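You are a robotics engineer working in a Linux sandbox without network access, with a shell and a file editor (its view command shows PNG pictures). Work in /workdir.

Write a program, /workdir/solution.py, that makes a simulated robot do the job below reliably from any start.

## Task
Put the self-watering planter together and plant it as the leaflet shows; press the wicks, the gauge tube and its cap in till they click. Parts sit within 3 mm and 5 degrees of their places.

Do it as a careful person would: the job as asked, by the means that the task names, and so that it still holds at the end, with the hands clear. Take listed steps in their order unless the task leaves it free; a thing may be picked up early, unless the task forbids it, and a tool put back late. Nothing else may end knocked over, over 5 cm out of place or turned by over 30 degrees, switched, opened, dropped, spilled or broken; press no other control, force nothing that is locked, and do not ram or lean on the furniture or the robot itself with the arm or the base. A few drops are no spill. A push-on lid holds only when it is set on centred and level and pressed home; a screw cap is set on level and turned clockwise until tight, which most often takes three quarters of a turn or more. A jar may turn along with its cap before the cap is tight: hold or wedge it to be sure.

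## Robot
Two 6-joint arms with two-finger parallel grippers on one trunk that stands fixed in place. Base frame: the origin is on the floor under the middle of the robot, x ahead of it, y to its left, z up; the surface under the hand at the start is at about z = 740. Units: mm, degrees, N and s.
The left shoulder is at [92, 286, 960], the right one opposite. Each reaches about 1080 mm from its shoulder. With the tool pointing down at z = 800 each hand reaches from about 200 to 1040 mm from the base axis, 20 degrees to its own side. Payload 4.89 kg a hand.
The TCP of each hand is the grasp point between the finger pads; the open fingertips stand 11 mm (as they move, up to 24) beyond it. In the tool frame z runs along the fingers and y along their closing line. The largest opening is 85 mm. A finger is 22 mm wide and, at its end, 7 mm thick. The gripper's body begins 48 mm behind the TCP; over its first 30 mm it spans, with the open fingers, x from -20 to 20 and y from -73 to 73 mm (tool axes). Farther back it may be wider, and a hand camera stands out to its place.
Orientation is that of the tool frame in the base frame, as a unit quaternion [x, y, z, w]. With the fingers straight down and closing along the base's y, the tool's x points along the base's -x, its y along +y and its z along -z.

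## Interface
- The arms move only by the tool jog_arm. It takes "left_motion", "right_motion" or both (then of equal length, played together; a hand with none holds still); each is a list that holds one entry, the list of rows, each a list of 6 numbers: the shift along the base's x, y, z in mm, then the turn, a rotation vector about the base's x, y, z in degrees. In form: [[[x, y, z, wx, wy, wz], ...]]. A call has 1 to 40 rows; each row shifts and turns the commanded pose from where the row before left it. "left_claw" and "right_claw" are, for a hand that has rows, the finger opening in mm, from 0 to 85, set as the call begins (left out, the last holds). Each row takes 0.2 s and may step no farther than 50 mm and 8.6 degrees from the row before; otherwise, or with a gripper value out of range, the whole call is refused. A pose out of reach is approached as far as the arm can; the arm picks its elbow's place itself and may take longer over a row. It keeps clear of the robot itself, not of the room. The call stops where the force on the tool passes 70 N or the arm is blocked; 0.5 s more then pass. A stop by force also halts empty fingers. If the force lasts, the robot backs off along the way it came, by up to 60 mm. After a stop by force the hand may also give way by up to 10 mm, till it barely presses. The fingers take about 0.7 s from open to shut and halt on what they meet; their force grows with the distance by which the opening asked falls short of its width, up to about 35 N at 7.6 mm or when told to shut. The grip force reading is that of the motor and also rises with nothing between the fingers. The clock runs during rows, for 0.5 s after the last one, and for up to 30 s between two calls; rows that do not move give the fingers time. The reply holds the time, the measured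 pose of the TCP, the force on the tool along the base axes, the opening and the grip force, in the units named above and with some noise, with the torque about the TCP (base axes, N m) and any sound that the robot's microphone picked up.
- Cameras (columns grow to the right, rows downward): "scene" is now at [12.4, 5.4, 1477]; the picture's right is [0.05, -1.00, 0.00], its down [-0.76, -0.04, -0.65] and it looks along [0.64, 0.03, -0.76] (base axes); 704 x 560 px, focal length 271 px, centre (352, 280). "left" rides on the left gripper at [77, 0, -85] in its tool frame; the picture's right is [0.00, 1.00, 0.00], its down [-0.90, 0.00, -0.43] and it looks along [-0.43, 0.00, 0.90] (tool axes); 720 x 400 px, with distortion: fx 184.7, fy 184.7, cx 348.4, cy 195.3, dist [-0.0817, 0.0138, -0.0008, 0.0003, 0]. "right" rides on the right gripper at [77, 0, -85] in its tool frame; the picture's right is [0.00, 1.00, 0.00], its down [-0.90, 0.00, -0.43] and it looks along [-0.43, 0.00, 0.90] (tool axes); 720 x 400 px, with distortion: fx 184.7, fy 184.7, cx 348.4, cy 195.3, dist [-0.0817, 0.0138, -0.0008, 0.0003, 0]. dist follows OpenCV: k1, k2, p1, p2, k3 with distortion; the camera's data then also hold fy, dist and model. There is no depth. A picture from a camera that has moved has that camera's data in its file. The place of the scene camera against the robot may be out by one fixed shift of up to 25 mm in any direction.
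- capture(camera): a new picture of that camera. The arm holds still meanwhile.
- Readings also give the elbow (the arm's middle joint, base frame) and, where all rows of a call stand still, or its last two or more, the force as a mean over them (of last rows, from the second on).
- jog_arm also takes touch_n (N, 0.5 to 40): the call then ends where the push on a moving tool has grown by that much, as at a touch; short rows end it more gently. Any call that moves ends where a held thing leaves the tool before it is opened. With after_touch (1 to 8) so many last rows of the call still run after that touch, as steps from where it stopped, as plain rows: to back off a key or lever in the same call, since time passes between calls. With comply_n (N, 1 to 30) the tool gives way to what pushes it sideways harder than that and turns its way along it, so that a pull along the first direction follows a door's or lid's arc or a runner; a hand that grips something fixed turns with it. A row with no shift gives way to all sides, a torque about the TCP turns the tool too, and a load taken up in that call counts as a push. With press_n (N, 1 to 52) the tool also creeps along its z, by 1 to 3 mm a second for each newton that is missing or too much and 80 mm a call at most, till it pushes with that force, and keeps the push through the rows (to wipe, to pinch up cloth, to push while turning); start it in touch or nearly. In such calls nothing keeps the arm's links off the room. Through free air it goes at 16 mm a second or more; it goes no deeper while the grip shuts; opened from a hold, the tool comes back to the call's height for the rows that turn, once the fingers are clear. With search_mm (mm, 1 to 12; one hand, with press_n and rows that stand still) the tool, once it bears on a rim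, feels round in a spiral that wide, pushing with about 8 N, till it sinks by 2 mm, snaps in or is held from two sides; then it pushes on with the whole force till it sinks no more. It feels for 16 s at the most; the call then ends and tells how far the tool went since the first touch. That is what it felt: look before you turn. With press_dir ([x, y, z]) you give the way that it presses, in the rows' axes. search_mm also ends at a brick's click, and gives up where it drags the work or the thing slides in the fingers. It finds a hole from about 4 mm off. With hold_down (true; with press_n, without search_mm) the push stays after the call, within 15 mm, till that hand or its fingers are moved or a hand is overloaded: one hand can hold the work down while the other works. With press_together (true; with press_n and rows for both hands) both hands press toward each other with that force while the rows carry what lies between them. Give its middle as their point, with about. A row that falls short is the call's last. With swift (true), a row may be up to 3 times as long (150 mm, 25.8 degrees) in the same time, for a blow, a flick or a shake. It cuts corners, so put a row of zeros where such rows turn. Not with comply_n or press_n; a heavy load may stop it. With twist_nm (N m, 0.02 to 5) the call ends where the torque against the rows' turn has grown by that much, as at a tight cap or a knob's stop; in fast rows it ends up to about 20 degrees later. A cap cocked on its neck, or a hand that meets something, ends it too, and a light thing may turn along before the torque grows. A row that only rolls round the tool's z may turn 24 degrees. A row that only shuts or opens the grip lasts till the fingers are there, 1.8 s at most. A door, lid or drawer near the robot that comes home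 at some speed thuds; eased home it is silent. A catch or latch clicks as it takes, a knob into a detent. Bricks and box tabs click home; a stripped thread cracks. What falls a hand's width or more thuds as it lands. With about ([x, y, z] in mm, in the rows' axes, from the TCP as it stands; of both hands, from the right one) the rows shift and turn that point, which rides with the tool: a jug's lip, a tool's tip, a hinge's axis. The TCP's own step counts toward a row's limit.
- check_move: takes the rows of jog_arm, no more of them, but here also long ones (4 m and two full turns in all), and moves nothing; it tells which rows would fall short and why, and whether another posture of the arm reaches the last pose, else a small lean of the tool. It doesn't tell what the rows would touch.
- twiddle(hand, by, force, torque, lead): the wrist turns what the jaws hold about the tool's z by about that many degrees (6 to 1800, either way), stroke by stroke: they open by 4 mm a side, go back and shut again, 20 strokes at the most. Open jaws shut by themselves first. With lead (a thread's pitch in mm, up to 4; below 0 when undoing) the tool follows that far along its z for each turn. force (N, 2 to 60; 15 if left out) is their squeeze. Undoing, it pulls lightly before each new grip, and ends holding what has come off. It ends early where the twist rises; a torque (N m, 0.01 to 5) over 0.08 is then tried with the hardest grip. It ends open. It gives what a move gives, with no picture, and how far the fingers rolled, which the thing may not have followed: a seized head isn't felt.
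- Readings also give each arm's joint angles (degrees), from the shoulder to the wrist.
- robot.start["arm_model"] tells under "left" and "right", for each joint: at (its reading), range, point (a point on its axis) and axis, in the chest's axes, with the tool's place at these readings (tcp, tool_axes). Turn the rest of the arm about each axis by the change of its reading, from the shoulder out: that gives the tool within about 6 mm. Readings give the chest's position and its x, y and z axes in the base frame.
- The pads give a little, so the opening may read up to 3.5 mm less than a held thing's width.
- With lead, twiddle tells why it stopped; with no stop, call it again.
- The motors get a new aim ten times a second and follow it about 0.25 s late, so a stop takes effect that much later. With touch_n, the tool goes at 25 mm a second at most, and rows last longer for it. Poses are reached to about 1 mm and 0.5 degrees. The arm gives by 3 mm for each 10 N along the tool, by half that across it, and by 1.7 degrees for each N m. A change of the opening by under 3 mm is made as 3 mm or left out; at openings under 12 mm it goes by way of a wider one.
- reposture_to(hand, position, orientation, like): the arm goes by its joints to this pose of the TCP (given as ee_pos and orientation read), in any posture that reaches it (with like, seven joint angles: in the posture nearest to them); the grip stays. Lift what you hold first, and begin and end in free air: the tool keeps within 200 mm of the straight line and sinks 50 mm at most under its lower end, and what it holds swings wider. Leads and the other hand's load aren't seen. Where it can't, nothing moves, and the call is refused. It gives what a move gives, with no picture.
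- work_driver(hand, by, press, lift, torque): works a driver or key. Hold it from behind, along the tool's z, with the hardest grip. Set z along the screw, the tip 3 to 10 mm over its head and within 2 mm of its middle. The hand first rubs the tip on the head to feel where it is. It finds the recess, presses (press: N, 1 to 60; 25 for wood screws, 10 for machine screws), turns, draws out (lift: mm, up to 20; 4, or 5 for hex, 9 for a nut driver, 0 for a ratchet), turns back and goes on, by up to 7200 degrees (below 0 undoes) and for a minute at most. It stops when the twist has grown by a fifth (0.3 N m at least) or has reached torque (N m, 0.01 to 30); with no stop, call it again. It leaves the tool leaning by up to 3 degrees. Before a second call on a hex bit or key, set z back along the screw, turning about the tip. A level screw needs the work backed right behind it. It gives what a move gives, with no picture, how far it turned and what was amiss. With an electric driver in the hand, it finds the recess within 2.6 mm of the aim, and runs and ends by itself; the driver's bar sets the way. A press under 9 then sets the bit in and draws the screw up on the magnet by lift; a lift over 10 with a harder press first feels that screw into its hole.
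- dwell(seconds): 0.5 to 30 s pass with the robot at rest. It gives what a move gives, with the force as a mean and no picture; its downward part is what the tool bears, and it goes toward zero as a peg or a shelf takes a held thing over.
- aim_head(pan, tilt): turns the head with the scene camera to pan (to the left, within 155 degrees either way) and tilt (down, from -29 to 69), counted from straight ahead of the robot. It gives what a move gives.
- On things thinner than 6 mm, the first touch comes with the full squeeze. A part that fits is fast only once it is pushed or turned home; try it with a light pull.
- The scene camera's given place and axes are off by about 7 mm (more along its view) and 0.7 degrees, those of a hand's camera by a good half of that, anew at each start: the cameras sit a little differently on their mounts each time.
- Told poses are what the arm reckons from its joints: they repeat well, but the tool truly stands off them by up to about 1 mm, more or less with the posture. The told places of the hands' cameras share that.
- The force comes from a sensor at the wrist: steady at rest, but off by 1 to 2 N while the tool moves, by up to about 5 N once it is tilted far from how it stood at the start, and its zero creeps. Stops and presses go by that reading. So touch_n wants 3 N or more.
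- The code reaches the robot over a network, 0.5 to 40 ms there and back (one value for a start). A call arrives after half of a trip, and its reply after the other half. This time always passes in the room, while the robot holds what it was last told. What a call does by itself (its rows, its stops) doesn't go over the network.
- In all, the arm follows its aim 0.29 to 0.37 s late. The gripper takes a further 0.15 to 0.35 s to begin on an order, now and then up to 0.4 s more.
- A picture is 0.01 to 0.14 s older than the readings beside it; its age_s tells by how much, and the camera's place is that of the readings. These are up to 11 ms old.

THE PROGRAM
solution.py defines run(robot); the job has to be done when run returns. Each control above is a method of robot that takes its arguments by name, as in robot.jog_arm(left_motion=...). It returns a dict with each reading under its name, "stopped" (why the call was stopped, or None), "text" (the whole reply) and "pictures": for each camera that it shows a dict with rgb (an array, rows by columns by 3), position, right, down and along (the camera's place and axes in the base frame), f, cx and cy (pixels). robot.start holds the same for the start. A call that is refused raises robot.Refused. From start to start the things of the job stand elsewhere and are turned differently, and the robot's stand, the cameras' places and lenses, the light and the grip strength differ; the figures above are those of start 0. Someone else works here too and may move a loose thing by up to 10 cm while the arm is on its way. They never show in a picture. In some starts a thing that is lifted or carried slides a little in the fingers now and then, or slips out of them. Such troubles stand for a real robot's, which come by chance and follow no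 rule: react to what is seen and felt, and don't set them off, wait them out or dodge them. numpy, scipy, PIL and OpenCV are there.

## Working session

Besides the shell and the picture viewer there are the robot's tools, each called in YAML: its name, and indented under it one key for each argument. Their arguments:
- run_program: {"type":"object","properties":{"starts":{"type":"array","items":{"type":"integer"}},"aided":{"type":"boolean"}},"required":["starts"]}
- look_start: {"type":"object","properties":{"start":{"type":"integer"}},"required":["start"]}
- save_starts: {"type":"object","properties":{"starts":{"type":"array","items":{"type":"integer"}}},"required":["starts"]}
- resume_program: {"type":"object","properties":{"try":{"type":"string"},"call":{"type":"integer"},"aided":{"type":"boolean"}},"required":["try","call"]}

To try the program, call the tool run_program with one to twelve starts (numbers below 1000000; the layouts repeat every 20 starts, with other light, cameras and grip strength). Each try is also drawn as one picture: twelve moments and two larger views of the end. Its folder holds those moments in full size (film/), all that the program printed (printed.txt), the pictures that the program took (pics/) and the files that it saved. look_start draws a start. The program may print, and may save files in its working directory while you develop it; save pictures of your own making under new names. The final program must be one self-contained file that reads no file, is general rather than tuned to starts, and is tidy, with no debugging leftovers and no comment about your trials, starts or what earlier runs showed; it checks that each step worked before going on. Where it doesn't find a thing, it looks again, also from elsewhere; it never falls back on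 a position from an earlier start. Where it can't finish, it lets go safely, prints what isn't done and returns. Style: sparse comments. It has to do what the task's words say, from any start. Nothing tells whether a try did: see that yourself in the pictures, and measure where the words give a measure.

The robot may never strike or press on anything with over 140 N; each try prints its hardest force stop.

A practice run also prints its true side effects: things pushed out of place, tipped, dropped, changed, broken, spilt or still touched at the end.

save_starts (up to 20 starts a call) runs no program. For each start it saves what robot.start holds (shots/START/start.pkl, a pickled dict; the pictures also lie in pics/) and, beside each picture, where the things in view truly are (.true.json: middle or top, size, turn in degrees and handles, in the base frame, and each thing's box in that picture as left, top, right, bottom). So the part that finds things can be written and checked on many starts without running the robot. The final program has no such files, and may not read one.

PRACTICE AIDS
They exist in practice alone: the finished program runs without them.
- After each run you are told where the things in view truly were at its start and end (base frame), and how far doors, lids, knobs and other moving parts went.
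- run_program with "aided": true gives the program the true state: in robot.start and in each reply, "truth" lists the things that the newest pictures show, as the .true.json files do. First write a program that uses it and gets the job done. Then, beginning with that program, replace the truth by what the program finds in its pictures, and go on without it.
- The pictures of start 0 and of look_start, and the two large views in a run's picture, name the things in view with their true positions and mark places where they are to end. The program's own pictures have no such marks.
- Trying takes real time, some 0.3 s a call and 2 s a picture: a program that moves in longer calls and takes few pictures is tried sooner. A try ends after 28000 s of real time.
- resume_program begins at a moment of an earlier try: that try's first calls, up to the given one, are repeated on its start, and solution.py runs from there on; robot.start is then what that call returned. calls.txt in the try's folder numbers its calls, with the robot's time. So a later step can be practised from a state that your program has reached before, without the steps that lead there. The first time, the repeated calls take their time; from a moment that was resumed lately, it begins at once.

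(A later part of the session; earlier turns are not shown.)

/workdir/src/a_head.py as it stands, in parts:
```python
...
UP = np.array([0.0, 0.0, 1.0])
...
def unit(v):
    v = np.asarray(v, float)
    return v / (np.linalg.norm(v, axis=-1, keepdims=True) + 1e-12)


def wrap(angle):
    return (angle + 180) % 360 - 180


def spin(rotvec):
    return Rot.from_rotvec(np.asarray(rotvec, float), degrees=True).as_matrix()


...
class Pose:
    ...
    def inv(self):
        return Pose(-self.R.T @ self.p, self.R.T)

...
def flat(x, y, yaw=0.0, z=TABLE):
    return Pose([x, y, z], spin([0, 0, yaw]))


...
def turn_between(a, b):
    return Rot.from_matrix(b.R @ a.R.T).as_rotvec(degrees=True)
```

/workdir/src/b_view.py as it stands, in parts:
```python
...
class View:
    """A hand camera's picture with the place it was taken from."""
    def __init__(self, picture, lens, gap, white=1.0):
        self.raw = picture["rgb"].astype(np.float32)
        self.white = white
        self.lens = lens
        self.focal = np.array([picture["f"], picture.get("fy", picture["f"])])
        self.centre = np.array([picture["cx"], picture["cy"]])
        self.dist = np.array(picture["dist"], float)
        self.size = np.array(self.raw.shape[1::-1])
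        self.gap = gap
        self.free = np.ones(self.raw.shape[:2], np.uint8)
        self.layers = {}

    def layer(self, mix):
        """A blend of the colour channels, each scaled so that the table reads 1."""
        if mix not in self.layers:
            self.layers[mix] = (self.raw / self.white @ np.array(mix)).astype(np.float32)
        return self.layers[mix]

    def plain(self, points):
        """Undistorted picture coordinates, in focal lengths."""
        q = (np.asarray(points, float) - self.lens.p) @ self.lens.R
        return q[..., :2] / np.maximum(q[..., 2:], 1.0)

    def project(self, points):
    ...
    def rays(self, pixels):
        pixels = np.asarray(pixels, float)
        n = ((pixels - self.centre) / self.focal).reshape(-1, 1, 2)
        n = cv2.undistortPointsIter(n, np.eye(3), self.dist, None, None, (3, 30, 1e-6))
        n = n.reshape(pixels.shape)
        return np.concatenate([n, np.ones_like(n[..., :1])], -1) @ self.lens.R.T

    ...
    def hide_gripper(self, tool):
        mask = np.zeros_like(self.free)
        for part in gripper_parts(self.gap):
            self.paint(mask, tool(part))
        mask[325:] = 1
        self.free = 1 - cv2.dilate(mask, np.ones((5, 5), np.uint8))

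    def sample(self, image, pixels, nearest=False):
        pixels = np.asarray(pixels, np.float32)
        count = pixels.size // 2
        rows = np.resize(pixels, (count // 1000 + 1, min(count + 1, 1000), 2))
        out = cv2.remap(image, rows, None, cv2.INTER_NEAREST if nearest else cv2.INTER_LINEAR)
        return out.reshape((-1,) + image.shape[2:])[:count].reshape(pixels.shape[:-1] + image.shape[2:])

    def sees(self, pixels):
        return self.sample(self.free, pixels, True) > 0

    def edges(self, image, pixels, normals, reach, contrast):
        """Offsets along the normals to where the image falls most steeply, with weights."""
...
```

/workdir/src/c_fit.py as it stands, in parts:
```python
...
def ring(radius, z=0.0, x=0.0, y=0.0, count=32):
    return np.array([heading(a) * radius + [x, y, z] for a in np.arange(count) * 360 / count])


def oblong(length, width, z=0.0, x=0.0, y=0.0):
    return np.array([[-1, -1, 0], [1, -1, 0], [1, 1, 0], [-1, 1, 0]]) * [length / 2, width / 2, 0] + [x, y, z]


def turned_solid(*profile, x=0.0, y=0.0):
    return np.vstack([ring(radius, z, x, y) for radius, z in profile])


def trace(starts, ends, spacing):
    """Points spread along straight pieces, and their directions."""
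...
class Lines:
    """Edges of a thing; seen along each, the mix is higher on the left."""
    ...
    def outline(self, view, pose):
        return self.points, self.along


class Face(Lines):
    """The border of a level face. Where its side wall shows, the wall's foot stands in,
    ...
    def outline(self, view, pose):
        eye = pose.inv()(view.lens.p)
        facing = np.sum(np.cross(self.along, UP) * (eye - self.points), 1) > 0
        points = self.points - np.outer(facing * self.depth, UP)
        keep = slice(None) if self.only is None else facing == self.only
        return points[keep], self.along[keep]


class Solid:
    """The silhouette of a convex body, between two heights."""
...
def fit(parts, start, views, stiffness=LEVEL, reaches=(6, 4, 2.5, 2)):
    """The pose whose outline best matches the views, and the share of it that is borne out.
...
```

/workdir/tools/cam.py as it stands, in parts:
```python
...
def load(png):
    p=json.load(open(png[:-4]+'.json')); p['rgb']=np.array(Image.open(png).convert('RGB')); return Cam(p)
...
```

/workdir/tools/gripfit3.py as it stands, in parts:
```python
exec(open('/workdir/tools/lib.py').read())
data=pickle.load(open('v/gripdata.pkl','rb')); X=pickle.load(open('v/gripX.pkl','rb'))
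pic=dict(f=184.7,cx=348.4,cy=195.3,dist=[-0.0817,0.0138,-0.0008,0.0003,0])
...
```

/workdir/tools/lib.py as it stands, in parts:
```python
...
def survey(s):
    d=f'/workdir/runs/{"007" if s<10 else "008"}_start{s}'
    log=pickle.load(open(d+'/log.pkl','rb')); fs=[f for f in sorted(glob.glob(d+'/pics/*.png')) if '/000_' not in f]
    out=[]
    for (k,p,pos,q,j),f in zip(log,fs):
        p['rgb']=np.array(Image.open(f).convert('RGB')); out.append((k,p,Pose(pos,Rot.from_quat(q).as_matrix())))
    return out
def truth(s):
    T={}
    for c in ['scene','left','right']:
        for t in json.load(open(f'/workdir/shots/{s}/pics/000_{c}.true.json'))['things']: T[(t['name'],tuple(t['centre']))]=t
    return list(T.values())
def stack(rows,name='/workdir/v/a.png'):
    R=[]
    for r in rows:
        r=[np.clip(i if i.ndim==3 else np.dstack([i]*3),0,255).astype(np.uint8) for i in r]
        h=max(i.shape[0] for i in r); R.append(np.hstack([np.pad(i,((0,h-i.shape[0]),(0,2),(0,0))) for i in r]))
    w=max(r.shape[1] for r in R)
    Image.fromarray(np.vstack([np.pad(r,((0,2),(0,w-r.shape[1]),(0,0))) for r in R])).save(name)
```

View /workdir/v/a.png

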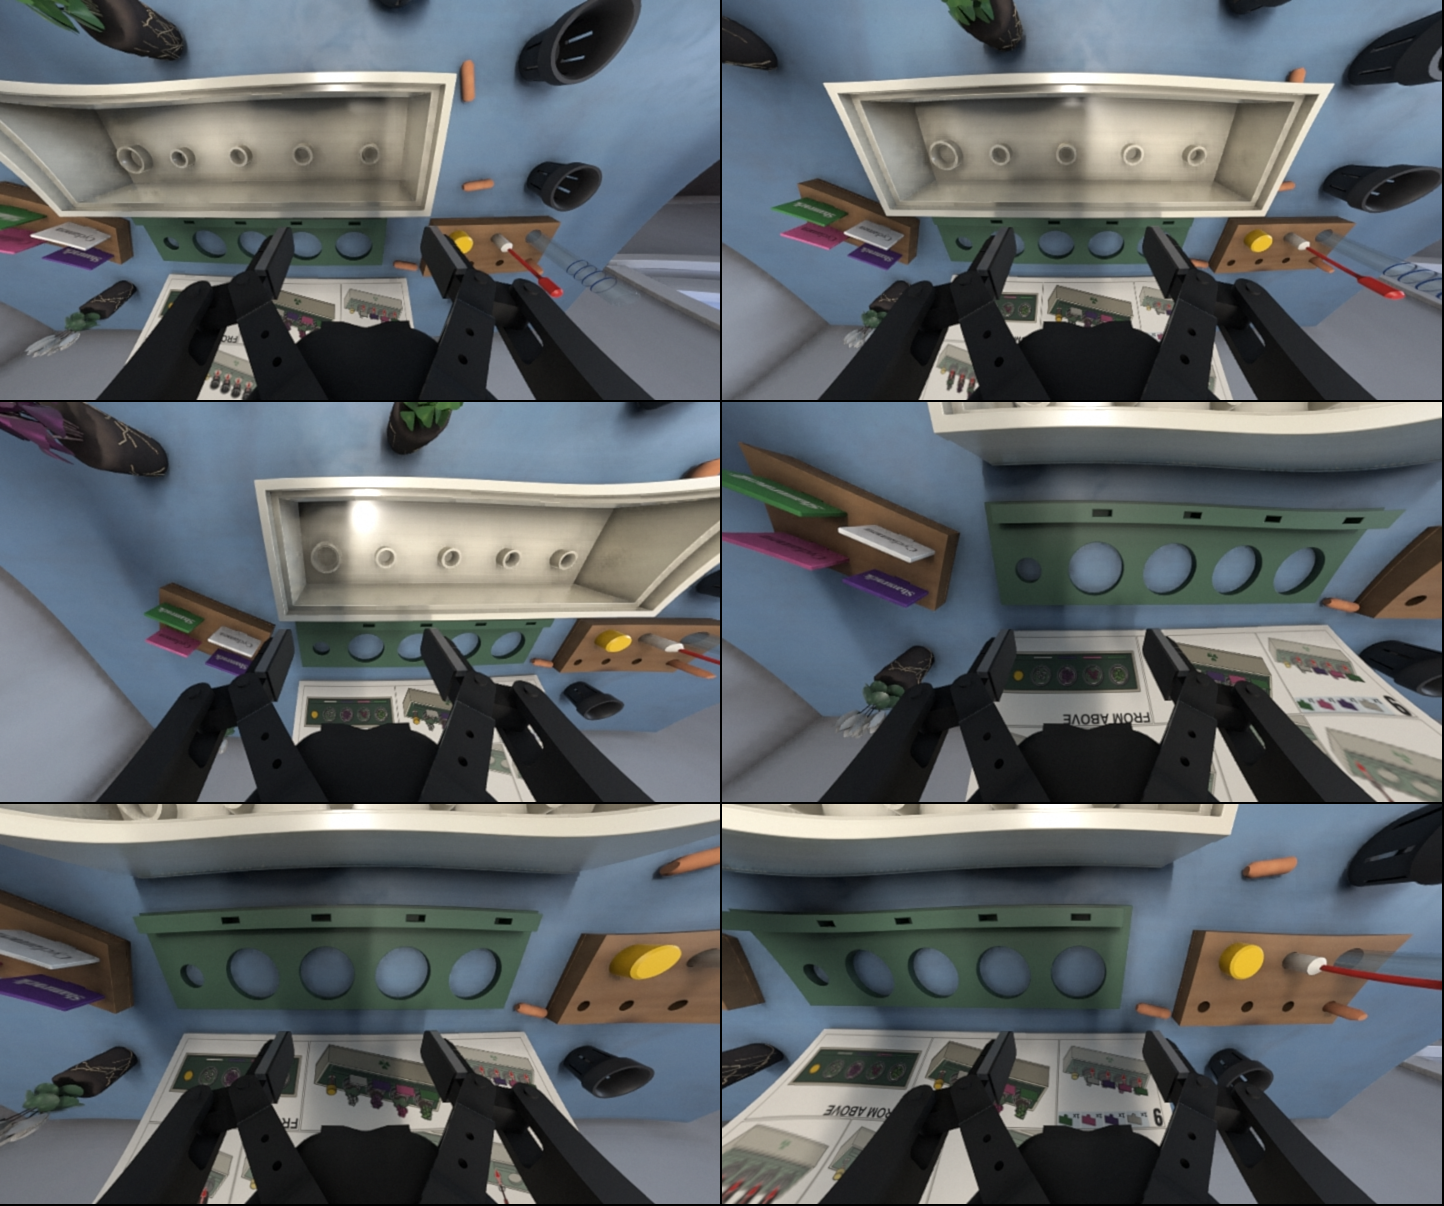

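```bash
cd /workdir; cat >> tools/lib.py <<'E'
def tool_of(p,T,mode=0):
    u,_,vt=np.linalg.svd(np.array([p['right'],p['down'],p['along']]).T); R=u@vt@LENS.R.T
    return Pose(T.p,R) if mode==0 else Pose(p['position']-R@LENS.p,R) if mode==1 else T
def mount(x): return LENS*Pose(x[:3],spin(x[3:]))
def white_of(P):
    a=np.vstack([p['rgb'][:220:4,::4].reshape(-1,3) for p in P]).astype(float); return np.median(a[(a[:,2]>1.25*a[:,0])&(a[:,2]>60)],0)
def obs(part,pose,view,reach):
    points,along=part.outline(view,pose); world=pose(points); px=view.project(world)
    keep=view.sees(px)&(np.linalg.norm(view.plain(world),axis=1)<2.0)
    if keep.sum()<1: return None
    points,along,world,px=points[keep],along[keep],world[keep],px[keep]
    slope=np.stack([view.project(world+0.1*a)-px for a in np.eye(3)],2)*10
    t=unit(np.einsum('nij,nj->ni',slope,along@pose.R.T)); n=np.c_[-t[:,1],t[:,0]]
    o,w=view.edges(view.layer(part.mix),px,n,reach,part.contrast)
    return dict(o=o,w=w,g=np.einsum('nij,ni->nj',slope,n),world=world,pts=points,along=along,n=n,px=px)
def draw(v,items,k=3,pad=25,gamma=.8,size=None):
    im=cv2.resize((255*(v.raw/255)**gamma).astype(np.uint8),None,fx=k,fy=k,interpolation=cv2.INTER_CUBIC); A=[]
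    for parts,pose in items:
        for part in parts:
            px=v.project(pose(part.outline(v,pose)[0])); A.append(px)
            for p in px: cv2.circle(im,tuple((p*k+(k-1)/2).round().astype(int).tolist()),0,(255,0,0),-1)
    A=np.vstack(A); lo=A.min(0)-pad; hi=A.max(0)+pad
    if size: c=(lo+hi)/2; lo=c-np.array(size)/2; hi=c+np.array(size)/2
    lo=(np.maximum(lo,0)*k).astype(int); hi=(np.maximum(hi,1)*k).astype(int)
    return im[lo[1]:hi[1],lo[0]:hi[0]]
def tpose(s,name):
    t=[t for t in truth(s) if name in t['name']]
    return [flat(*q['centre'][:2],q['yaw']) for q in t]
E
cat > tools/joint.py <<'E'
exec(open('/workdir/tools/lib.py').read())
mode=int(sys.argv[1]); shift=float(sys.argv[2])
LUMA=(.33,.34,.33); DARK=(-.33,-.34,-.33); NB=(0,.3,-1.)
SX=(-139,-65,9,83)
TR={'rim':[Face(oblong(382,116,75),LUMA,.3,only=False)],'rimf':[Face(oblong(382,116,75),LUMA,.3,only=True)],'foot':[Face(oblong(382,116,0),(1,0,-.8),.3,only=True)],
 'in':[Face(oblong(367.5,101.5,75)[::-1],LUMA,.3,only=True)],
 **{f's{i}':[Face(ring(11.3,20,x,12,16),LUMA,.3,only=True)] for i,x in enumerate(SX)},'g':[Face(ring(17,20,149,12,24),LUMA,.3,only=True)]}
DK={'dtop':[Face(oblong(366,100,9.5),NB,.2,only=False)],'dfoot':[Face(oblong(366,100,0),NB,.2,only=True)],
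 **{f'h{i}':[Face(ring(27,9.5,x,12)[::-1],NB,.2,only=False)] for i,x in enumerate(SX)},'hf':[Face(ring(27,0,x,12)[::-1],NB,.2,only=True) for x in SX],'hg':[Face(ring(12.7,9.5,149,12,16)[::-1],NB,.2,only=False)],
 **{f'l{i}':[Face(oblong(15,5.6,25,x,-39)[::-1],LUMA,.15,spacing=2.5)] for i,x in enumerate(SX)}}
G=list(TR)+list(DK); nG=len(G)*5
X=pickle.load(open('v/gripX.pkl','rb')).copy(); X0=X.copy()
D=np.zeros((len(G),5))  # outward along x, outward along y, dx, dy, dz
V={};P={}
for s in range(20):
    S=survey(s); W={h:white_of([p for k,p,T in S if k==h]) for h in ('left','right')}; V[s]=[]
    for k,p,T in S:
        p['cx']-=shift;p['cy']-=shift; i=2*s+(k=='right'); T=tool_of(p,T,mode)
        v=View(p,T*mount(X[i]),85,W[k]); v.hide_gripper(T); 
        for m in (LUMA,NB,(1,0,-.8)): v.layers[m]=v.layer(m)[:330]
        v.raw=None; V[s].append((i,T,v))
    P[s]=[tpose(s,'trough')[0],tpose(s,'deck')[0]]
for reach in (4,2.5,2):
    O={}
    for s in range(20):
        rows=[]
        for i,T,v in V[s]:
            v.lens=T*mount(X[i])
            for j,(M,pose) in enumerate(zip((TR,DK),P[s])):
                for name,parts in M.items():
                    for part in parts:
                        o=obs(part,pose,v,reach)
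                        if o is None: continue
                        g=o['g']; J=np.zeros((len(g),18+nG)); c=6*(i%2)
                        J[:,c:c+3]=-g@v.lens.R; J[:,c+3:c+6]=-np.radians(np.cross(o['world']-v.lens.p,g))@v.lens.R
                        J[:,12+3*j:14+3*j]=g[:,:2]; J[:,14+3*j]=np.radians(np.cross(o['world']-pose.p,g))[:,2]
                        gl=g@pose.R; out=np.cross(o['along'],UP); q=18+5*G.index(name)
                        J[:,q:q+5]=np.c_[gl[:,:2]*out[:,:2],gl]
                        w=o['w']*(np.linalg.norm(o['world']-v.lens.p,axis=1)<450)
                        rows.append(np.c_[o['o'],w,np.full(len(g),G.index(name)),J].astype(np.float32))
        r=np.vstack(rows); O[s]=r[r[:,1]>.02]
    z=np.r_[np.zeros(360),D.ravel()]
    for it in range(5):
        H=np.zeros((360+nG,)*2); b=np.zeros(360+nG); E=[]
        for s in range(20):
            ix=np.r_[18*s:18*s+18,360:360+nG]; J=O[s][:,3:].astype(float); e=O[s][:,0]-J@z[ix]
            w=O[s][:,1]/(1+(e/(.25*reach*(2 if it==0 else 1)))**2)**2; H[np.ix_(ix,ix)]+=(J.T*w)@J; b[ix]+=(J.T*w)@O[s][:,0]; E.append(np.c_[e,O[s][:,1:3]])
        pr=np.r_[np.full(360,1e-3),np.full(nG,.5)]
        for n in ('rim','dtop'): pr[360+5*G.index(n)+2:][:2]=1e7
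        z=np.linalg.solve(H+np.diag(pr),b)
    D=z[360:].reshape(-1,5)
    for s in range(20):
        q=z[18*s:18*s+18]; X[2*s]+=q[:6]; X[2*s+1]+=q[6:12]
        P[s]=[flat(*(p.p[:2]+d[:2]),p.yaw+d[2]) for p,d in zip(P[s],(q[12:15],q[15:18]))]
E=np.vstack(E); print('mode',mode,shift,'median',np.median(abs(E[E[:,1]>.5,0])).round(4))
if len(sys.argv)>3:
    for i,n in enumerate(G): m=E[:,2]==i; print(n,D[i],np.median(abs(E[m,0])).round(2),E[m,1].sum().round())
    pickle.dump(X,open('v/worldX.pkl','wb'))
print('X mean',X.mean(0),'vs grip',(X-X0).mean(0),(X-X0).std(0))
for j,n in enumerate(('trough','deck')):
    e=np.array([np.r_[P[s][j].p[:2]-tpose(s,n)[0].p[:2],wrap(P[s][j].yaw-tpose(s,n)[0].yaw)] for s in range(20)]); print(n,e.mean(0),e.std(0))
E
time python tools/joint.py 0 0 v; python tools/joint.py 0 0.5; python tools/joint.py 1 0;  python tools/joint.py 2 0
```

```text
mode 0 0.0 median 0.1222
rim [-0.07 -0.03 -0.    0.    0.07] 0.11 29248.0
rimf [-0.12  0.01  0.03 -0.1  -0.53] 0.1 15340.0
foot [-0.09 -0.08 -0.2  -0.11  2.49] 0.2 3259.0
in [-0.61 -0.58 -0.02 -0.06 -0.99] 0.13 25168.0
s0 [ 0.21  0.45  0.96 -0.08 -1.17] 0.21 660.0
s1 [ 0.25  0.39  1.   -0.08 -0.99] 0.19 712.0
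s2 [ 0.39  0.36  0.96  0.   -1.01] 0.19 685.0
s3 [ 0.3   0.26  0.96 -0.04 -1.14] 0.19 713.0
g [ 0.    0.11  0.9  -0.02 -0.7 ] 0.2 1055.0
dtop [ 0.21  0.27 -0.    0.   -1.48] 0.14 10616.0
dfoot [ 0.48  0.44 -0.04  0.04  1.42] 0.16 8522.0
h0 [ 0.41  0.32  1.01  0.04 -1.39] 0.14 1198.0
h1 [ 0.36  0.26  0.96  0.02 -1.44] 0.15 1481.0
h2 [ 0.39  0.32  0.92  0.06 -1.59] 0.14 1467.0
h3 [ 0.43  0.32  0.91  0.03 -1.63] 0.15 1555.0
hf [0.78 0.76 0.94 0.05 1.44] 0.14 6969.0
hg [ 0.4   0.5   0.83 -0.01 -1.61] 0.25 311.0
l0 [ 0.06  0.4   0.46 -0.89 -0.15] 0.16 2009.0
l1 [ 0.01  0.27  0.5  -0.88 -0.29] 0.15 2210.0
l2 [ 0.01  0.26  0.49 -0.84 -0.3 ] 0.15 2158.0
l3 [-0.02  0.27  0.46 -0.87 -0.28] 0.16 2188.0
X mean [ 0.36  0.27 -1.   -0.14 -0.04 -0.03] vs grip [ 0.43  0.18 -0.52  0.01 -0.06 -0.02] [0.47 0.38 0.39 0.09 0.11 0.07]
trough [-0.07 -0.05 -0.02] [0.41 0.36 0.27]
deck [-0.06 -0.26  0.01] [0.64 0.35 0.22]
mode 0 0.5 median 0.1155
X mean [-0.12 -0.12 -0.87 -0.06 -0.1  -0.03] vs grip [-0.04 -0.2  -0.39  0.09 -0.12 -0.02] [0.44 0.32 0.36 0.09 0.11 0.07]
trough [-0.11 -0.08 -0.01] [0.41 0.36 0.27]
deck [-0.04 -0.2   0.02] [0.64 0.36 0.22]
mode 1 0.0 median 0.1249
X mean [ 0.41  0.38 -1.56 -0.14 -0.05 -0.03] vs grip [ 0.49  0.3  -1.08  0.01 -0.07 -0.01] [0.49 0.65 0.71 0.1  0.11 0.07]
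trough [-0.03 -0.03 -0.02] [0.47 0.54 0.27]
deck [-0.06 -0.23  0.03] [0.72 0.55 0.21]
mode 2 0.0 median 0.1318
X mean [ 0.27  0.29 -0.96 -0.12 -0.02 -0.04] vs grip [ 0.35  0.21 -0.49  0.03 -0.05 -0.02] [0.48 0.42 0.41 0.09 0.1  0.06]
trough [-0.08 -0.08 -0.02] [0.36 0.36 0.28]
deck [-0.11 -0.31  0.01] [0.45 0.31 0.21]
real	0m19.382s
user	0m20.559s
sys	0m1.375s
```

```bash
cd /workdir; python - <<'E'
s=open('/workdir/src/b_view.py').read()
s=s.replace('self.centre = np.array([picture["cx"], picture["cy"]])','self.centre = np.array([picture["cx"], picture["cy"]]) - 0.5')
open('/workdir/src/b_view.py','w').write(s)
E
python tools/joint.py 2 0 v | grep -v '^[hsl][0-3]'; cat > tools/gripfit2.py <<'E'
exec(open('/workdir/tools/lib.py').read())
data=pickle.load(open('v/gripdata.pkl','rb')); X0=pickle.load(open('v/worldX.pkl','rb')); X=X0.copy()
pic=dict(f=184.7,cx=348.4,cy=195.3,dist=[-0.0817,0.0138,-0.0008,0.0003,0])
V=[View(dict(pic,rgb=np.dstack([g]*3)),mount(x),85) for (g,_,_),x in zip(data,X)]
def at(u,v,x):
    r=V[0].rays([70+(u-1.5)/4,200+(v-1.5)/4]); return V[0].lens.p+r*(x-V[0].lens.p[0])/r[0]
S=np.array([[at(*a,x),at(*b,y)] for a,b,x,y in [((90,677),(380,347),13,13),((580,478),(480,690),-11,-11),((668,640),(626,465),18,18),((768,372),(830,505),18,18),((864,190),(803,340),-10,-10),
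 ((857,95),(868,160),6,-7),((675,235),(750,135),7,7),((965,440),(1025,440),11,11),((540,301),(585,293),7,7),((455,289),(490,280),13,13),((875,497),(915,476),12,12),((826,80),(848,80),10,10),((610,272),(635,255),18,18)]])
N=np.array([int(np.linalg.norm(b-a)/1.0) for a,b in S]); print(N)
def pts(S):
    P=np.vstack([a+(b-a)*((np.arange(n)+.5)/n)[:,None] for (a,b),n in zip(S,N)]); D=np.vstack([np.tile(unit(b-a),(n,1)) for (a,b),n in zip(S,N)])
    return np.vstack([P,P*[1,-1,1]]),np.vstack([D,D*[-1,1,-1]])
S0=S.copy(); D0=unit(S[:,1]-S[:,0])[:,None]
for it,reach in enumerate((4,2.5,2)):
    P,D=pts(S); ob=[]
    for v,x in zip(V,X):
        v.lens=mount(x); uv=v.project(P); t=unit(v.project(P+D)-uv); n=np.c_[t[:,1],-t[:,0]]
        o,w=v.edges(-v.raw[...,0],uv,n,reach,20); w*=uv[:,1]<394
        ob.append((uv+o[:,None]*n,n,w))
    def res(z):
        Q=z[:S.size].reshape(S.shape); P,_=pts(Q); X=z[S.size:].reshape(-1,6); r=[]
        for v,x,(uv,n,w) in zip(V,X,ob):
            v.lens=mount(x); r.append(((v.project(P)-uv)*n).sum(1)*np.sqrt(w))
        slide=np.array([(V[0].project(q)-V[0].project(q0))@unit(np.diff(V[0].project(q0),axis=0)[0]) for q,q0 in zip(Q,S0)])
        return np.r_[np.concatenate(r),((X-X0)*[1,1,1,4,4,4]).ravel()*.5,(Q-S0).ravel()*0.2,slide.ravel()*3]
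    z=np.r_[S.ravel(),X.ravel()]
    for k in range(2):
        r=res(z); J=np.array([(res(z+1e-3*e)-r)/1e-3 for e in np.eye(len(z))]).T
        w=1/(1+(r/(0.15*reach))**2); w[40*len(P):]=1
        z-=np.linalg.solve((J.T*w)@J,(J.T*w)@r)
    S=z[:S.size].reshape(S.shape); X=z[S.size:].reshape(-1,6)
    r=res(z)[:40*len(P)].reshape(40,-1)
    print(np.median(abs(r)),np.mean([o[2].mean() for o in ob]),(X-X0).std(0),(X-X0).mean(0))
print([float(np.median(abs(a)).round(2)) for a in np.split(r[:,:N.sum()],np.cumsum(N)[:-1],1)])
print([float(np.mean(a).round(2)) for a in np.split(np.array([o[2] for o in ob])[:,:N.sum()],np.cumsum(N)[:-1],1)])
print(np.round(S.reshape(-1,6),2).tolist()); print(X.std(0),abs(X).max(0))
pickle.dump(X,open('v/gripX.pkl','wb')); pickle.dump(S,open('v/gripS.pkl','wb'))
for q in ([0,0,20],[0,0,60],[0,0,150],[60,100,150]):
    e=[]
    for v,a,b in zip(V,X,X0):
        v.lens=mount(a); u=v.project(q); v.lens=mount(b); r=v.rays(u); e.append((v.lens.p+r*(q[2]-v.lens.p[2])/r[2]-q)[:2])
    print(q,np.mean(e,0),np.std(e,0),abs(np.array(e)).max(0))
E
python tools/gripfit2.py
```

```text
mode 2 0.0 median 0.1273
rim [-0.06 -0.02 -0.    0.    0.01] 0.12 29198.0
rimf [-0.02  0.01  0.01 -0.09 -0.56] 0.12 15329.0
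foot [ 0.18  0.03 -0.27 -0.07  2.78] 0.21 3233.0
in [-0.59 -0.59 -0.   -0.06 -1.02] 0.13 25099.0
g [ 0.05  0.11  0.92 -0.06 -0.67] 0.2 1048.0
dtop [ 0.11  0.2  -0.    0.   -1.3 ] 0.14 10527.0
dfoot [ 0.67  0.45 -0.1   0.01  1.57] 0.16 8499.0
hf [0.79 0.75 0.94 0.07 1.44] 0.13 6993.0
hg [ 0.22  0.46  0.86 -0.02 -1.4 ] 0.26 306.0
X mean [-0.2  -0.09 -0.83 -0.03 -0.08 -0.04] vs grip [-0.12 -0.17 -0.36  0.12 -0.1  -0.02] [0.44 0.4  0.38 0.08 0.1  0.06]
trough [-0.12 -0.1  -0.01] [0.35 0.36 0.28]
deck [-0.08 -0.24  0.02] [0.45 0.31 0.21]
[24 19 14 13 29 13 20  5  4  3  3  3  2]
0.07456424229402453 0.9071611 [0.34 0.37 0.35 0.05 0.08 0.07] [ 0.03 -0.03  0.    0.    0.   -0.01]
0.06377261874014928 0.9601451 [0.38 0.38 0.37 0.05 0.06 0.05] [ 0.05 -0.03  0.01  0.   -0.01 -0.01]
0.06095966971335272 0.9586727 [0.39 0.38 0.38 0.05 0.06 0.05] [ 0.05 -0.03  0.01  0.   -0.01 -0.01]
[0.03, 0.08, 0.08, 0.07, 0.08, 0.07, 0.06, 0.07, 0.04, 0.04, 0.05, 0.06, 0.06]
[0.949999988079071, 0.9200000166893005, 0.9399999976158142, 0.949999988079071, 0.9800000190734863, 0.9900000095367432, 0.9900000095367432, 0.9800000190734863, 1.0, 1.0, 0.9800000190734863, 1.0, 0.9800000190734863]
[[13.23, -69.21, -68.73, 13.04, -72.48, -44.41], [-10.67, -61.16, -42.51, -10.77, -58.71, -61.83], [18.27, -29.17, -67.39, 18.19, -38.4, -56.56], [17.71, -30.75, -47.6, 18.13, -21.52, -58.41], [-9.86, -42.28, 6.13, -9.52, -42.08, -23.34], [6.73, -42.25, 10.02, -6.32, -42.2, 9.87], [8.04, -55.27, -22.54, 7.99, -55.24, -1.89], [11.28, -14.08, -48.98, 11.27, -8.85, -48.98], [7.91, -65.32, -33.52, 7.94, -60.95, -31.89], [13.54, -70.59, -36.95, 12.69, -68.44, -34.89], [9.62, -21.03, -53.35, 9.07, -18.18, -51.19], [10.02, -46.58, 8.81, 10.32, -42.95, 8.69], [14.62, -53.83, -34.81, 14.29, -52.96, -31.87]]
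[2.29 2.17 4.53 0.27 0.21 0.26] [5.36 6.53 9.04 0.71 0.6  0.58]
[0, 0, 20] [-0.04 -0.04] [0.42 0.28] [0.99 0.69]
[0, 0, 60] [-0.04 -0.04] [0.34 0.26] [0.73 0.64]
[0, 0, 150] [-0.04 -0.02] [0.25 0.22] [0.55 0.6 ]
[60, 100, 150] [-0.04  0.01] [0.23 0.3 ] [0.58 0.74]
```

```bash
cd /workdir
cat >> src/c_fit.py <<'E'


LIGHT, DARK = (0.33, 0.34, 0.33), (-0.33, -0.34, -0.33)
WARM, GREEN = (1.0, 0.0, -1.0), (0.0, 0.3, -1.0)

# Silhouette of one half of the open gripper, as straight pieces in the tool frame.
HALF = np.array([
    [13.23, -69.21, -68.73, 13.04, -72.48, -44.41], [-10.67, -61.16, -42.51, -10.77, -58.71, -61.83],
    [18.27, -29.17, -67.39, 18.19, -38.4, -56.56], [17.71, -30.75, -47.6, 18.13, -21.52, -58.41],
    [-9.86, -42.28, 6.13, -9.52, -42.08, -23.34], [6.73, -42.25, 10.02, -6.32, -42.2, 9.87],
    [8.04, -55.27, -22.54, 7.99, -55.24, -1.89], [11.28, -14.08, -48.98, 11.27, -8.85, -48.98],
    [7.91, -65.32, -33.52, 7.94, -60.95, -31.89], [13.54, -70.59, -36.95, 12.69, -68.44, -34.89],
    [9.62, -21.03, -53.35, 9.07, -18.18, -51.19], [10.02, -46.58, 8.81, 10.32, -42.95, 8.69],
    [14.62, -53.83, -34.81, 14.29, -52.96, -31.87]]).reshape(-1, 2, 3)
SILHOUETTE = np.vstack([HALF, HALF[:, ::-1] * [1, -1, 1]])


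def find_mount(pictures):
    """Where a hand camera sits on its tool, from pictures of the open gripper."""
    blend = np.percentile([p["rgb"] for p in pictures], 70, axis=0)
    view = View(dict(pictures[0], rgb=blend), Pose(), 85)
    view.free[394:] = 0
    outline = [Lines(SILHOUETTE[:, 0], SILHOUETTE[:, 1], LIGHT, 20, 1.0)]
    outline[0].points = LENS.inv()(outline[0].points)
    outline[0].along = outline[0].along @ LENS.R
    tries = []
    for first in (12, 20, 30):
        rough, _ = fit(outline, Pose(), [view], (0.5, 0.5, 0.2, 500, 500, 500), (first, first, 12, 8, 5))
        tries.append(fit(outline, rough, [view], (0.002, 0.002, 0.002, 0.3, 0.3, 0.3), (4, 3, 2, 2)))
    error, quality = max(tries, key=lambda t: t[1])
    return LENS * error.inv(), quality


def table_colour(pictures):
    pixels = np.vstack([p["rgb"][:220:4, ::4].reshape(-1, 3) for p in pictures]).astype(np.float32)
    blueness = np.log((pixels[:, 2] + 1) / (pixels[:, 0] + 1))
    lit = pixels[:, 2] > 0.7 * np.median(pixels[:, 2])
    return np.median(pixels[lit & (blueness > np.percentile(blueness[lit], 70) - 0.15)], 0)
E
cat >> tools/lib.py <<'E'
def views(s):
    X=pickle.load(open('/workdir/v/gripX.pkl','rb')); S=survey(s); W={h:table_colour([p for k,p,T in S if k==h]) for h in ('left','right')}; V=[]
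    for k,p,T in S:
        v=View(p,T*mount(X[2*s+(k=='right')]),85,W[k]); v.hide_gripper(T); V.append(v)
    return V
E
cat > /tmp/a.py <<'E'
exec(open('/workdir/tools/lib.py').read())
X=pickle.load(open('v/gripX.pkl','rb')); E=[];Q=[];C={}
for s in range(20):
    S=survey(s)
    for i,h in enumerate(('left','right')):
        m,q=find_mount([p for k,p,T in S if k==h]); d=mount(X[2*s+i]).inv()*m; E.append(np.r_[d.p,turn_between(Pose(),d)]); Q.append(q)
    V=views(s)
    def add(n,P):
        for v in V:
            px=v.project(P); k=v.sees(px)&(np.linalg.norm((P-v.lens.p)[:,:2],axis=1)<170)
            if k.any(): C.setdefault(n,[]).append(v.sample(v.raw/v.white,px[k]))
    for t in truth(s):
        p=flat(*t['centre'][:2],t['yaw']); n=t['name']
        if 'trough' in n: add('rim',p(trace(oblong(375,109,75),np.roll(oblong(375,109,75),1,0),20)[0])); add('floor',p(ring(30,6))); add('table',p(oblong(440,180,0)))
        if 'deck' in n: add('deck',p([[x,y,8] for x in (-101,-27,47,121) for y in (-20,10,40)]))
        if 'float' in n: add('wood',p([[-25,y,15] for y in (-50,0,50)])); add('knob',p([[0,0,108]])); add('cap',p([[0,60,25]]))
        if 'wick' in n: add('wick',np.array([t['centre']]))
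        if 'basket' in n: add('basket',p(ring(24,30,count=8)))
        if 'seedling' in n: add('ball',p([[0,0,15]])); add(n[:-9],p(ring(5,92,count=6)))
        if 'label' in n: add(n,p([[x,0,40] for x in (-20,0,20)]))
print(np.std(E,0),abs(np.array(E)).max(0),min(Q))
for n,c in C.items():
    c=np.log(np.vstack(c)+.02); f=np.c_[c[:,0]-c[:,2],c[:,1]-(c[:,0]+c[:,2])/2,np.exp(c.mean(1))]
    print(f'{n:20s}',*[np.percentile(f[:,i],[3,20,50,80,97]) for i in range(3)])
E
time python /tmp/a.py
```

```text
[0.02 0.01 0.01 0.01 0.01 0.01] [0.09 0.03 0.06 0.03 0.03 0.02] 0.8758389261744967
rim                  [0.29 0.36 0.42 0.45 0.47] [-0.03  0.    0.01  0.02  0.03] [1.   1.4  1.67 1.84 2.06]
floor                [0.29 0.39 0.44 0.47 0.5 ] [-0.02  0.    0.01  0.02  0.03] [0.91 1.31 1.55 1.76 2.03]
table                [-0.05 -0.    0.05  0.08  0.27] [-0.02 -0.01 -0.    0.01  0.17] [0.56 0.78 0.96 1.18 1.31]
deck                 [0.21 0.26 0.28 0.3  0.32] [0.13 0.16 0.18 0.21 0.22] [0.36 0.5  0.62 0.72 0.85]
wood                 [0.78 0.81 0.84 0.9  1.18] [-0.21 -0.02 -0.01  0.    0.02] [0.59 0.7  0.77 0.84 0.86]
knob                 [0.96 1.04 1.29 1.6  1.7 ] [-0.61 -0.57 -0.43 -0.32 -0.27] [0.46 0.62 0.84 1.09 1.15]
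cap                  [0.95 1.12 1.44 1.8  1.89] [0.2  0.24 0.35 0.51 0.55] [0.9  0.94 1.16 1.37 1.44]
basket               [0.15 0.25 0.3  0.35 0.4 ] [-0.07 -0.03 -0.02 -0.01  0.02] [0.14 0.2  0.28 0.47 0.68]
ball                 [0.22 0.31 0.42 0.52 0.67] [-0.58 -0.06  0.04  0.24  0.47] [0.14 0.26 0.38 0.5  0.63]
green shamrock       [0.41 0.48 0.52 0.56 0.65] [0.33 0.41 0.45 0.51 0.59] [0.35 0.47 0.56 0.66 0.81]
green plant label    [0.33 0.36 0.4  0.44 0.65] [0.32 0.36 0.42 0.49 0.59] [0.25 0.39 0.6  0.76 0.87]
pink cyclamen        [0.55 0.71 0.81 0.88 1.02] [-1.55 -1.14 -0.95 -0.65 -0.16] [0.14 0.24 0.31 0.39 0.52]
pink plant label     [0.57 0.61 0.66 0.72 0.77] [-0.68 -0.6  -0.55 -0.42 -0.39] [0.45 0.61 0.74 1.12 1.2 ]
purple shamrock      [0.33 0.4  0.45 0.47 0.51] [-0.59 -0.53 -0.47 -0.42 -0.28] [0.34 0.42 0.5  0.59 0.7 ]
purple plant label   [-0.05  0.07  0.11  0.16  0.23] [-0.63 -0.56 -0.5  -0.38 -0.34] [0.34 0.4  0.51 0.77 0.86]
white cyclamen       [0.32 0.37 0.4  0.42 0.47] [-0.02 -0.    0.    0.02  0.11] [0.25 0.46 0.6  0.75 0.93]
white plant label    [0.29 0.36 0.38 0.41 0.48] [-0.06 -0.02 -0.01 -0.    0.01] [0.57 0.98 1.25 1.67 1.82]
wick                 [0.96 0.99 1.05 1.1  1.15] [-0.08 -0.06 -0.06 -0.05 -0.03] [0.47 0.59 0.87 0.96 1.1 ]
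real	0m13.472s
user	0m13.552s
sys	0m0.116s
```

```bash
cd /workdir; cat >> tools/lib.py <<'E'
def dims(G,items,reach=3,far=400):
    """G: name->parts; items: (pose,views). Prints outward x,y, dx,dy,dz per group."""
    names=list(G); H=np.eye(5*len(G))*.3; b=np.zeros(5*len(G)); cnt=np.zeros(len(G))
    for pose,V in items:
        for v in V:
            for i,n in enumerate(names):
                for part in G[n]:
                    o=obs(part,pose,v,reach)
                    if o is None: continue
                    gl=o['g']@pose.R; out=np.cross(o['along'],UP); J=np.c_[gl[:,:2]*out[:,:2],gl]
                    w=o['w']*(np.linalg.norm(o['world']-v.lens.p,axis=1)<far)/(1+(o['o']/1.5)**2); s=slice(5*i,5*i+5)
                    H[s,s]+=(J.T*w)@J; b[s]+=(J.T*w)@o['o']; cnt[i]+=w.sum()
    for n,d,c in zip(names,np.linalg.solve(H,b).reshape(-1,5),cnt): print(n,d,round(c))
def profile(part,items,bins,reach=3,far=300):
    A=[]
    for pose,V in items:
        for v in V:
            o=obs(part,pose,v,reach)
            if o is None: continue
            k=(np.linalg.norm(o['world']-v.lens.p,axis=1)<far)&(o['w']>.5)
            A.append(np.c_[o['pts'][:,2],o['o']/np.linalg.norm(o['g'],axis=1),(unit(o['g'])@pose.R)[:,2]][k])
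    A=np.vstack(A)
    for lo,hi in zip(bins,bins[1:]):
        m=(A[:,0]>=lo)&(A[:,0]<hi); s=f'z {lo}..{hi}:'
        for a,b in ((-1,-.6),(-.6,-.25),(-.25,.25),(.25,.6),(.6,1)):
            k=m&(A[:,2]>=a)&(A[:,2]<b); s+=f' {np.median(A[k,1]):6.2f}({k.sum():4d})' if k.sum()>3 else ' '*13
        print(s)
def close(ns,run='004_start9'):
    X=pickle.load(open('/workdir/v/gripX.pkl','rb')); S=survey(9); V=[]
    for n in ns:
        f=glob.glob(f'/workdir/runs/{run}/pics/{n:03d}_*.png')[0]; h='left' if 'left' in f else 'right'
        p=json.load(open(f[:-4]+'.json')); p['rgb']=np.array(Image.open(f).convert('RGB'))
        T=tool_of(p,None,1); T=Pose(T.p-T.R@([-.3,.45,1.7] if h=='left' else [-.2,.8,-.4]),T.R)
        v=View(p,T*mount(X[18+(h=='right')]),85,table_colour([q for k,q,_ in S if k==h])); v.hide_gripper(T); V.append(v)
    return V
E
cat > /tmp/a.py <<'E'
exec(open('/workdir/tools/lib.py').read())
VV={s:views(s) for s in range(0,20,2)}
def rackparts(l,w,h,x,y): return {'top':[Face(oblong(l,w,h,x,y),WARM,.3,only=False)],'foot':[Face(oblong(l,w,0,x,y),WARM,.3,only=True)]}
G=rackparts(95,180,15,-25,0); G['holes']=[Face(ring(7,15,-50,y,12)[::-1],LIGHT,.15,only=False) for y in (-25,25,75)]
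G['cap']=[Face(ring(14.5,28,0,60,16),WARM,.5,only=False)]
I=[(tpose(s,'float')[0],V) for s,V in VV.items()]
dims(G,I,5)
G=rackparts(155,85,15,0,0)
I=[(flat(*np.mean([p.p[:2] for p in tpose(s,'label')],0),tpose(s,'label')[0].yaw),V) for s,V in VV.items()]
dims(G,I,5)
print([[I[k][0].inv()(tpose(2*k,c+' plant')[0].p)[:2].round() for c in ('green','pink','purple','white')] for k in (0,3)])
I=[(p,V) for s,V in VV.items() for p in tpose(s,'basket')]
print('basket'); profile(Solid(turned_solid((20,0),(29.5,33),(29.5,44)),DARK,.2),I,[0,.1,8,16,24,32,38,43.9,45])
I=[(p,V) for s,V in VV.items() for p in tpose(s,'seedling')]
print('ball'); profile(Solid(turned_solid((18,0),(21,52)),DARK,.2),I,[0,.1,8,16,24,32,42,51.9,53])
V=close((58,60,62,65,67,52,54,47,49))
def crop(v,P,r,k=6):
    c=v.project(P).round().astype(int); im=np.pad((255*(v.raw/255)**.7).astype(np.uint8),((99,99),(99,99),(0,0)))[c[1]+99-r:c[1]+99+r,c[0]+99-r:c[0]+99+r]
    return cv2.resize(im,(360,360),interpolation=cv2.INTER_CUBIC)
stack([[v.raw for v in V[:2]],[V[3].raw,V[4].raw],[V[5].raw,V[7].raw]])
E
time python /tmp/a.py
```

```text
top [ 0.59  4.99 -0.16 -0.18  3.34] 669
foot [-0.89  2.04  0.92 -0.92  6.  ] 335
holes [ 0.9   0.86  0.2  -0.09  3.27] 191
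cap [0.87 0.87 0.3  0.46 3.57] 114
top [-1.45 -0.54  0.01 -0.55  4.75] 890
foot [-2.25 -2.22  0.13 -0.35  1.61] 312
[[array([ 40., -22.]), array([40., 22.]), array([-40.,  22.]), array([-40., -23.])], [array([ 40., -22.]), array([40., 22.]), array([-40.,  22.]), array([-40., -22.])]]
basket
z 0..0.1:                1.44(  28)                                       
z 0.1..8:                1.57(  15)                                       
z 8..16:                1.06(  17)                                       
z 16..24:                0.25(  24)                                       
z 24..32:                0.25(  33)                                       
z 32..38:                0.36(  20)  -0.16( 195)                          
z 38..43.9:                            -0.29(  78)                          
z 43.9..45:                            -0.51( 259)  -0.17( 245)  -0.37(  35)
ball
z 0..0.1:               -1.08(  38)  -0.03(  36)                          
z 0.1..8:                            -0.00(  42)                          
z 8..16:                             0.40(  43)                          
z 16..24:                             0.41(  55)                          
z 24..32:                             0.67(  96)                          
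z 32..42:                             0.81( 248)                          
z 42..51.9:                             0.67( 323)                          
z 51.9..53:                             0.67( 963)   0.90( 195)  -0.16(   8)
real	0m6.166s
user	0m5.412s
sys	0m0.939s
```

View /workdir/v/a.png

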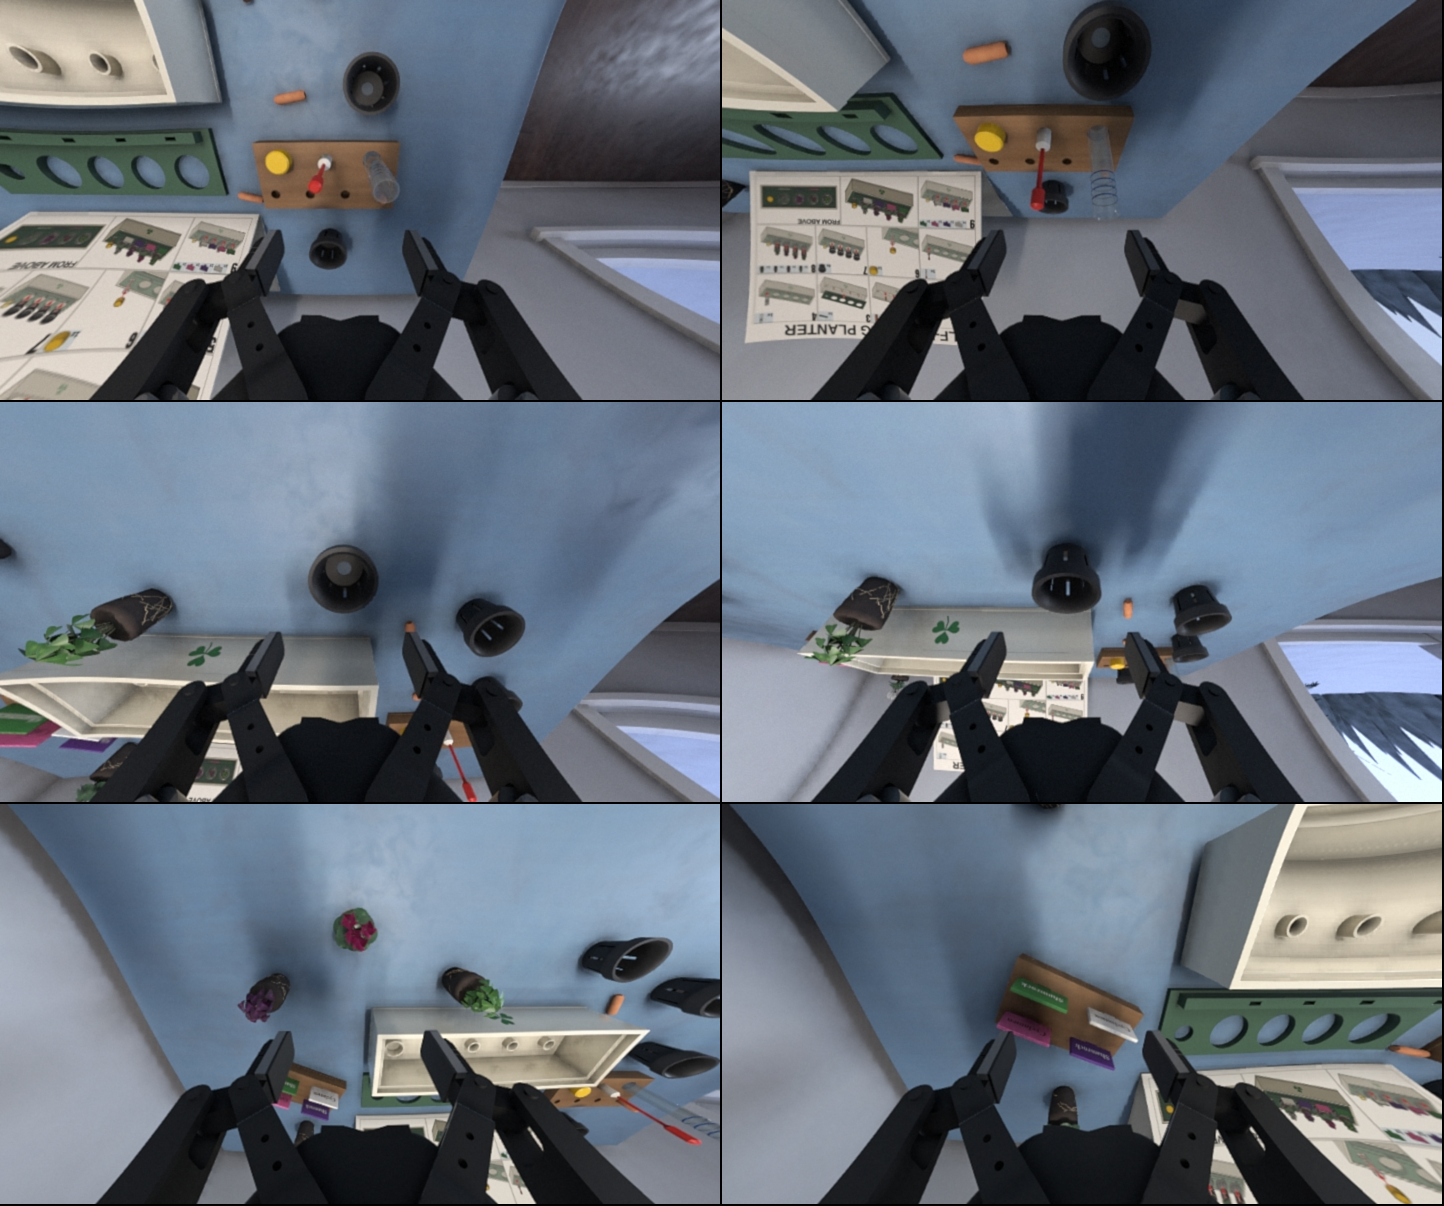

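```bash
cd /workdir; cat > /tmp/a.py <<'E'
exec(open('/workdir/tools/lib.py').read())
VV={s:views(s) for s in range(0,20,2)}
def rackparts(l,w,h,x,y): return {'top':[Face(oblong(l,w,h,x,y),WARM,.3,only=False)],'foot':[Face(oblong(l,w,0,x,y),WARM,.3,only=True)]}
G=rackparts(96,190,19,-25,0); G['holes']=[Face(ring(6.3,19,-50,y,12)[::-1],LIGHT,.15,only=False) for y in (-25,25,75)]
G['cap']=[Face(ring(15.4,31.5,0,60,16),WARM,.5,only=False)]
I=[(fit(G['top'],tpose(s,'float')[0],V)[0],V) for s,V in VV.items()]
dims(G,I,3)
print([I[k][0].inv()(tpose(2*k,'float')[0].p)[:2].round(1) for k in range(6)])
G=rackparts(152,84,20,0,0)
I=[(fit(G['top'],flat(*np.mean([p.p[:2] for p in tpose(s,'label')],0),tpose(s,'label')[0].yaw),V)[0],V) for s,V in VV.items()]
dims(G,I,3)
print(np.mean([[I[k][0].inv()(tpose(2*k,c+' plant')[0].p)[:2] for c in ('green','pink','purple','white')] for k in range(10)],0))
def side(v,o,z0,z1,w=25,sc=5,u=None,g=.7):
    if u is None: u=unit(np.cross(o-v.lens.p,UP))
    a,b=np.meshgrid(np.arange(-w,w,1/sc),np.arange(z1,z0,-1/sc)); P=o*[1,1,0]+a[...,None]*u+(b[...,None]+740)*UP
    im=cv2.remap(v.raw,v.project(P).astype(np.float32),None,cv2.INTER_CUBIC); im=np.ascontiguousarray((255*np.clip(im/255,0,1)**g).astype(np.uint8))
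    for z in range(int(z0),int(z1),10): y=int((z1-z)*sc); cv2.line(im,(0,y),(8,y),(255,0,0)); cv2.putText(im,str(z),(10,y+4),0,.4,(255,0,0))
    for x in range(-20,21,10): u_=int((x+w)*sc); cv2.line(im,(u_,0),(u_,8),(255,0,0))
    return im
V=close((58,60,62,65,67,52,54,47,49)); R=fit(rackparts(96,190,19,-25,0)['top'],tpose(9,'float')[0],views(9))[0]
L=tpose(9,'white plant')[0]; Lg=tpose(9,'green plant')[0]
print([v.lens.p for v in V])
stack([[side(V[1],R([0,y,0]),0,130) for y in (-60,0,60)]+[side(V[2],R([0,-60,0]),0,130),side(V[2],R([0,0,0]),0,130)],
[side(V[8],L.p,0,60,35,u=L.R[:,0]),side(V[8],Lg.p,0,60,35,u=Lg.R[:,0]),side(V[4],tpose(9,'basket')[np.argmin([p.p[0] for p in tpose(9,'basket')])].p,0,60,35),side(V[2],R([-50,-75,0]),0,60)]])
E
time python /tmp/a.py
```

```text
top [0.08 0.17 0.04 0.1  0.19] 1540
foot [-0.52 -0.18  0.16 -0.18  2.69] 278
holes [-0.47 -0.34  0.03  0.11  1.1 ] 283
cap [-0.19 -0.04  0.34  0.17  1.84] 206
[array([ 0.5, -0.3]), array([0.6, 0.1]), array([-0.3,  0.5]), array([ 0.5, -0.4]), array([0.7, 0.3]), array([-1.8, -0.1])]
top [-0.09 -0.19 -0.   -0.14  0.61] 1082
foot [-0.87 -1.58  0.13 -0.3   1.02] 370
[[ 39.79 -21.84]
 [ 40.05  22.1 ]
 [-40.12  22.19]
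 [-40.08 -21.84]]
[array([663.12, 372.35, 997.36]), array([579.84, 372.6 , 921.16]), array([583.3 , 302.36, 906.44]), array([392.16, 181.98, 927.09]), array([320.23, 180.63, 873.26]), array([ 400.82, -206.96, 1000.59]), array([ 300.13, -206.06,  880.66]), array([ 600.68, -296.46,  941.05]), array([ 579.99, -293.96,  900.39])]
real	0m5.564s
user	0m5.060s
sys	0m0.718s
```

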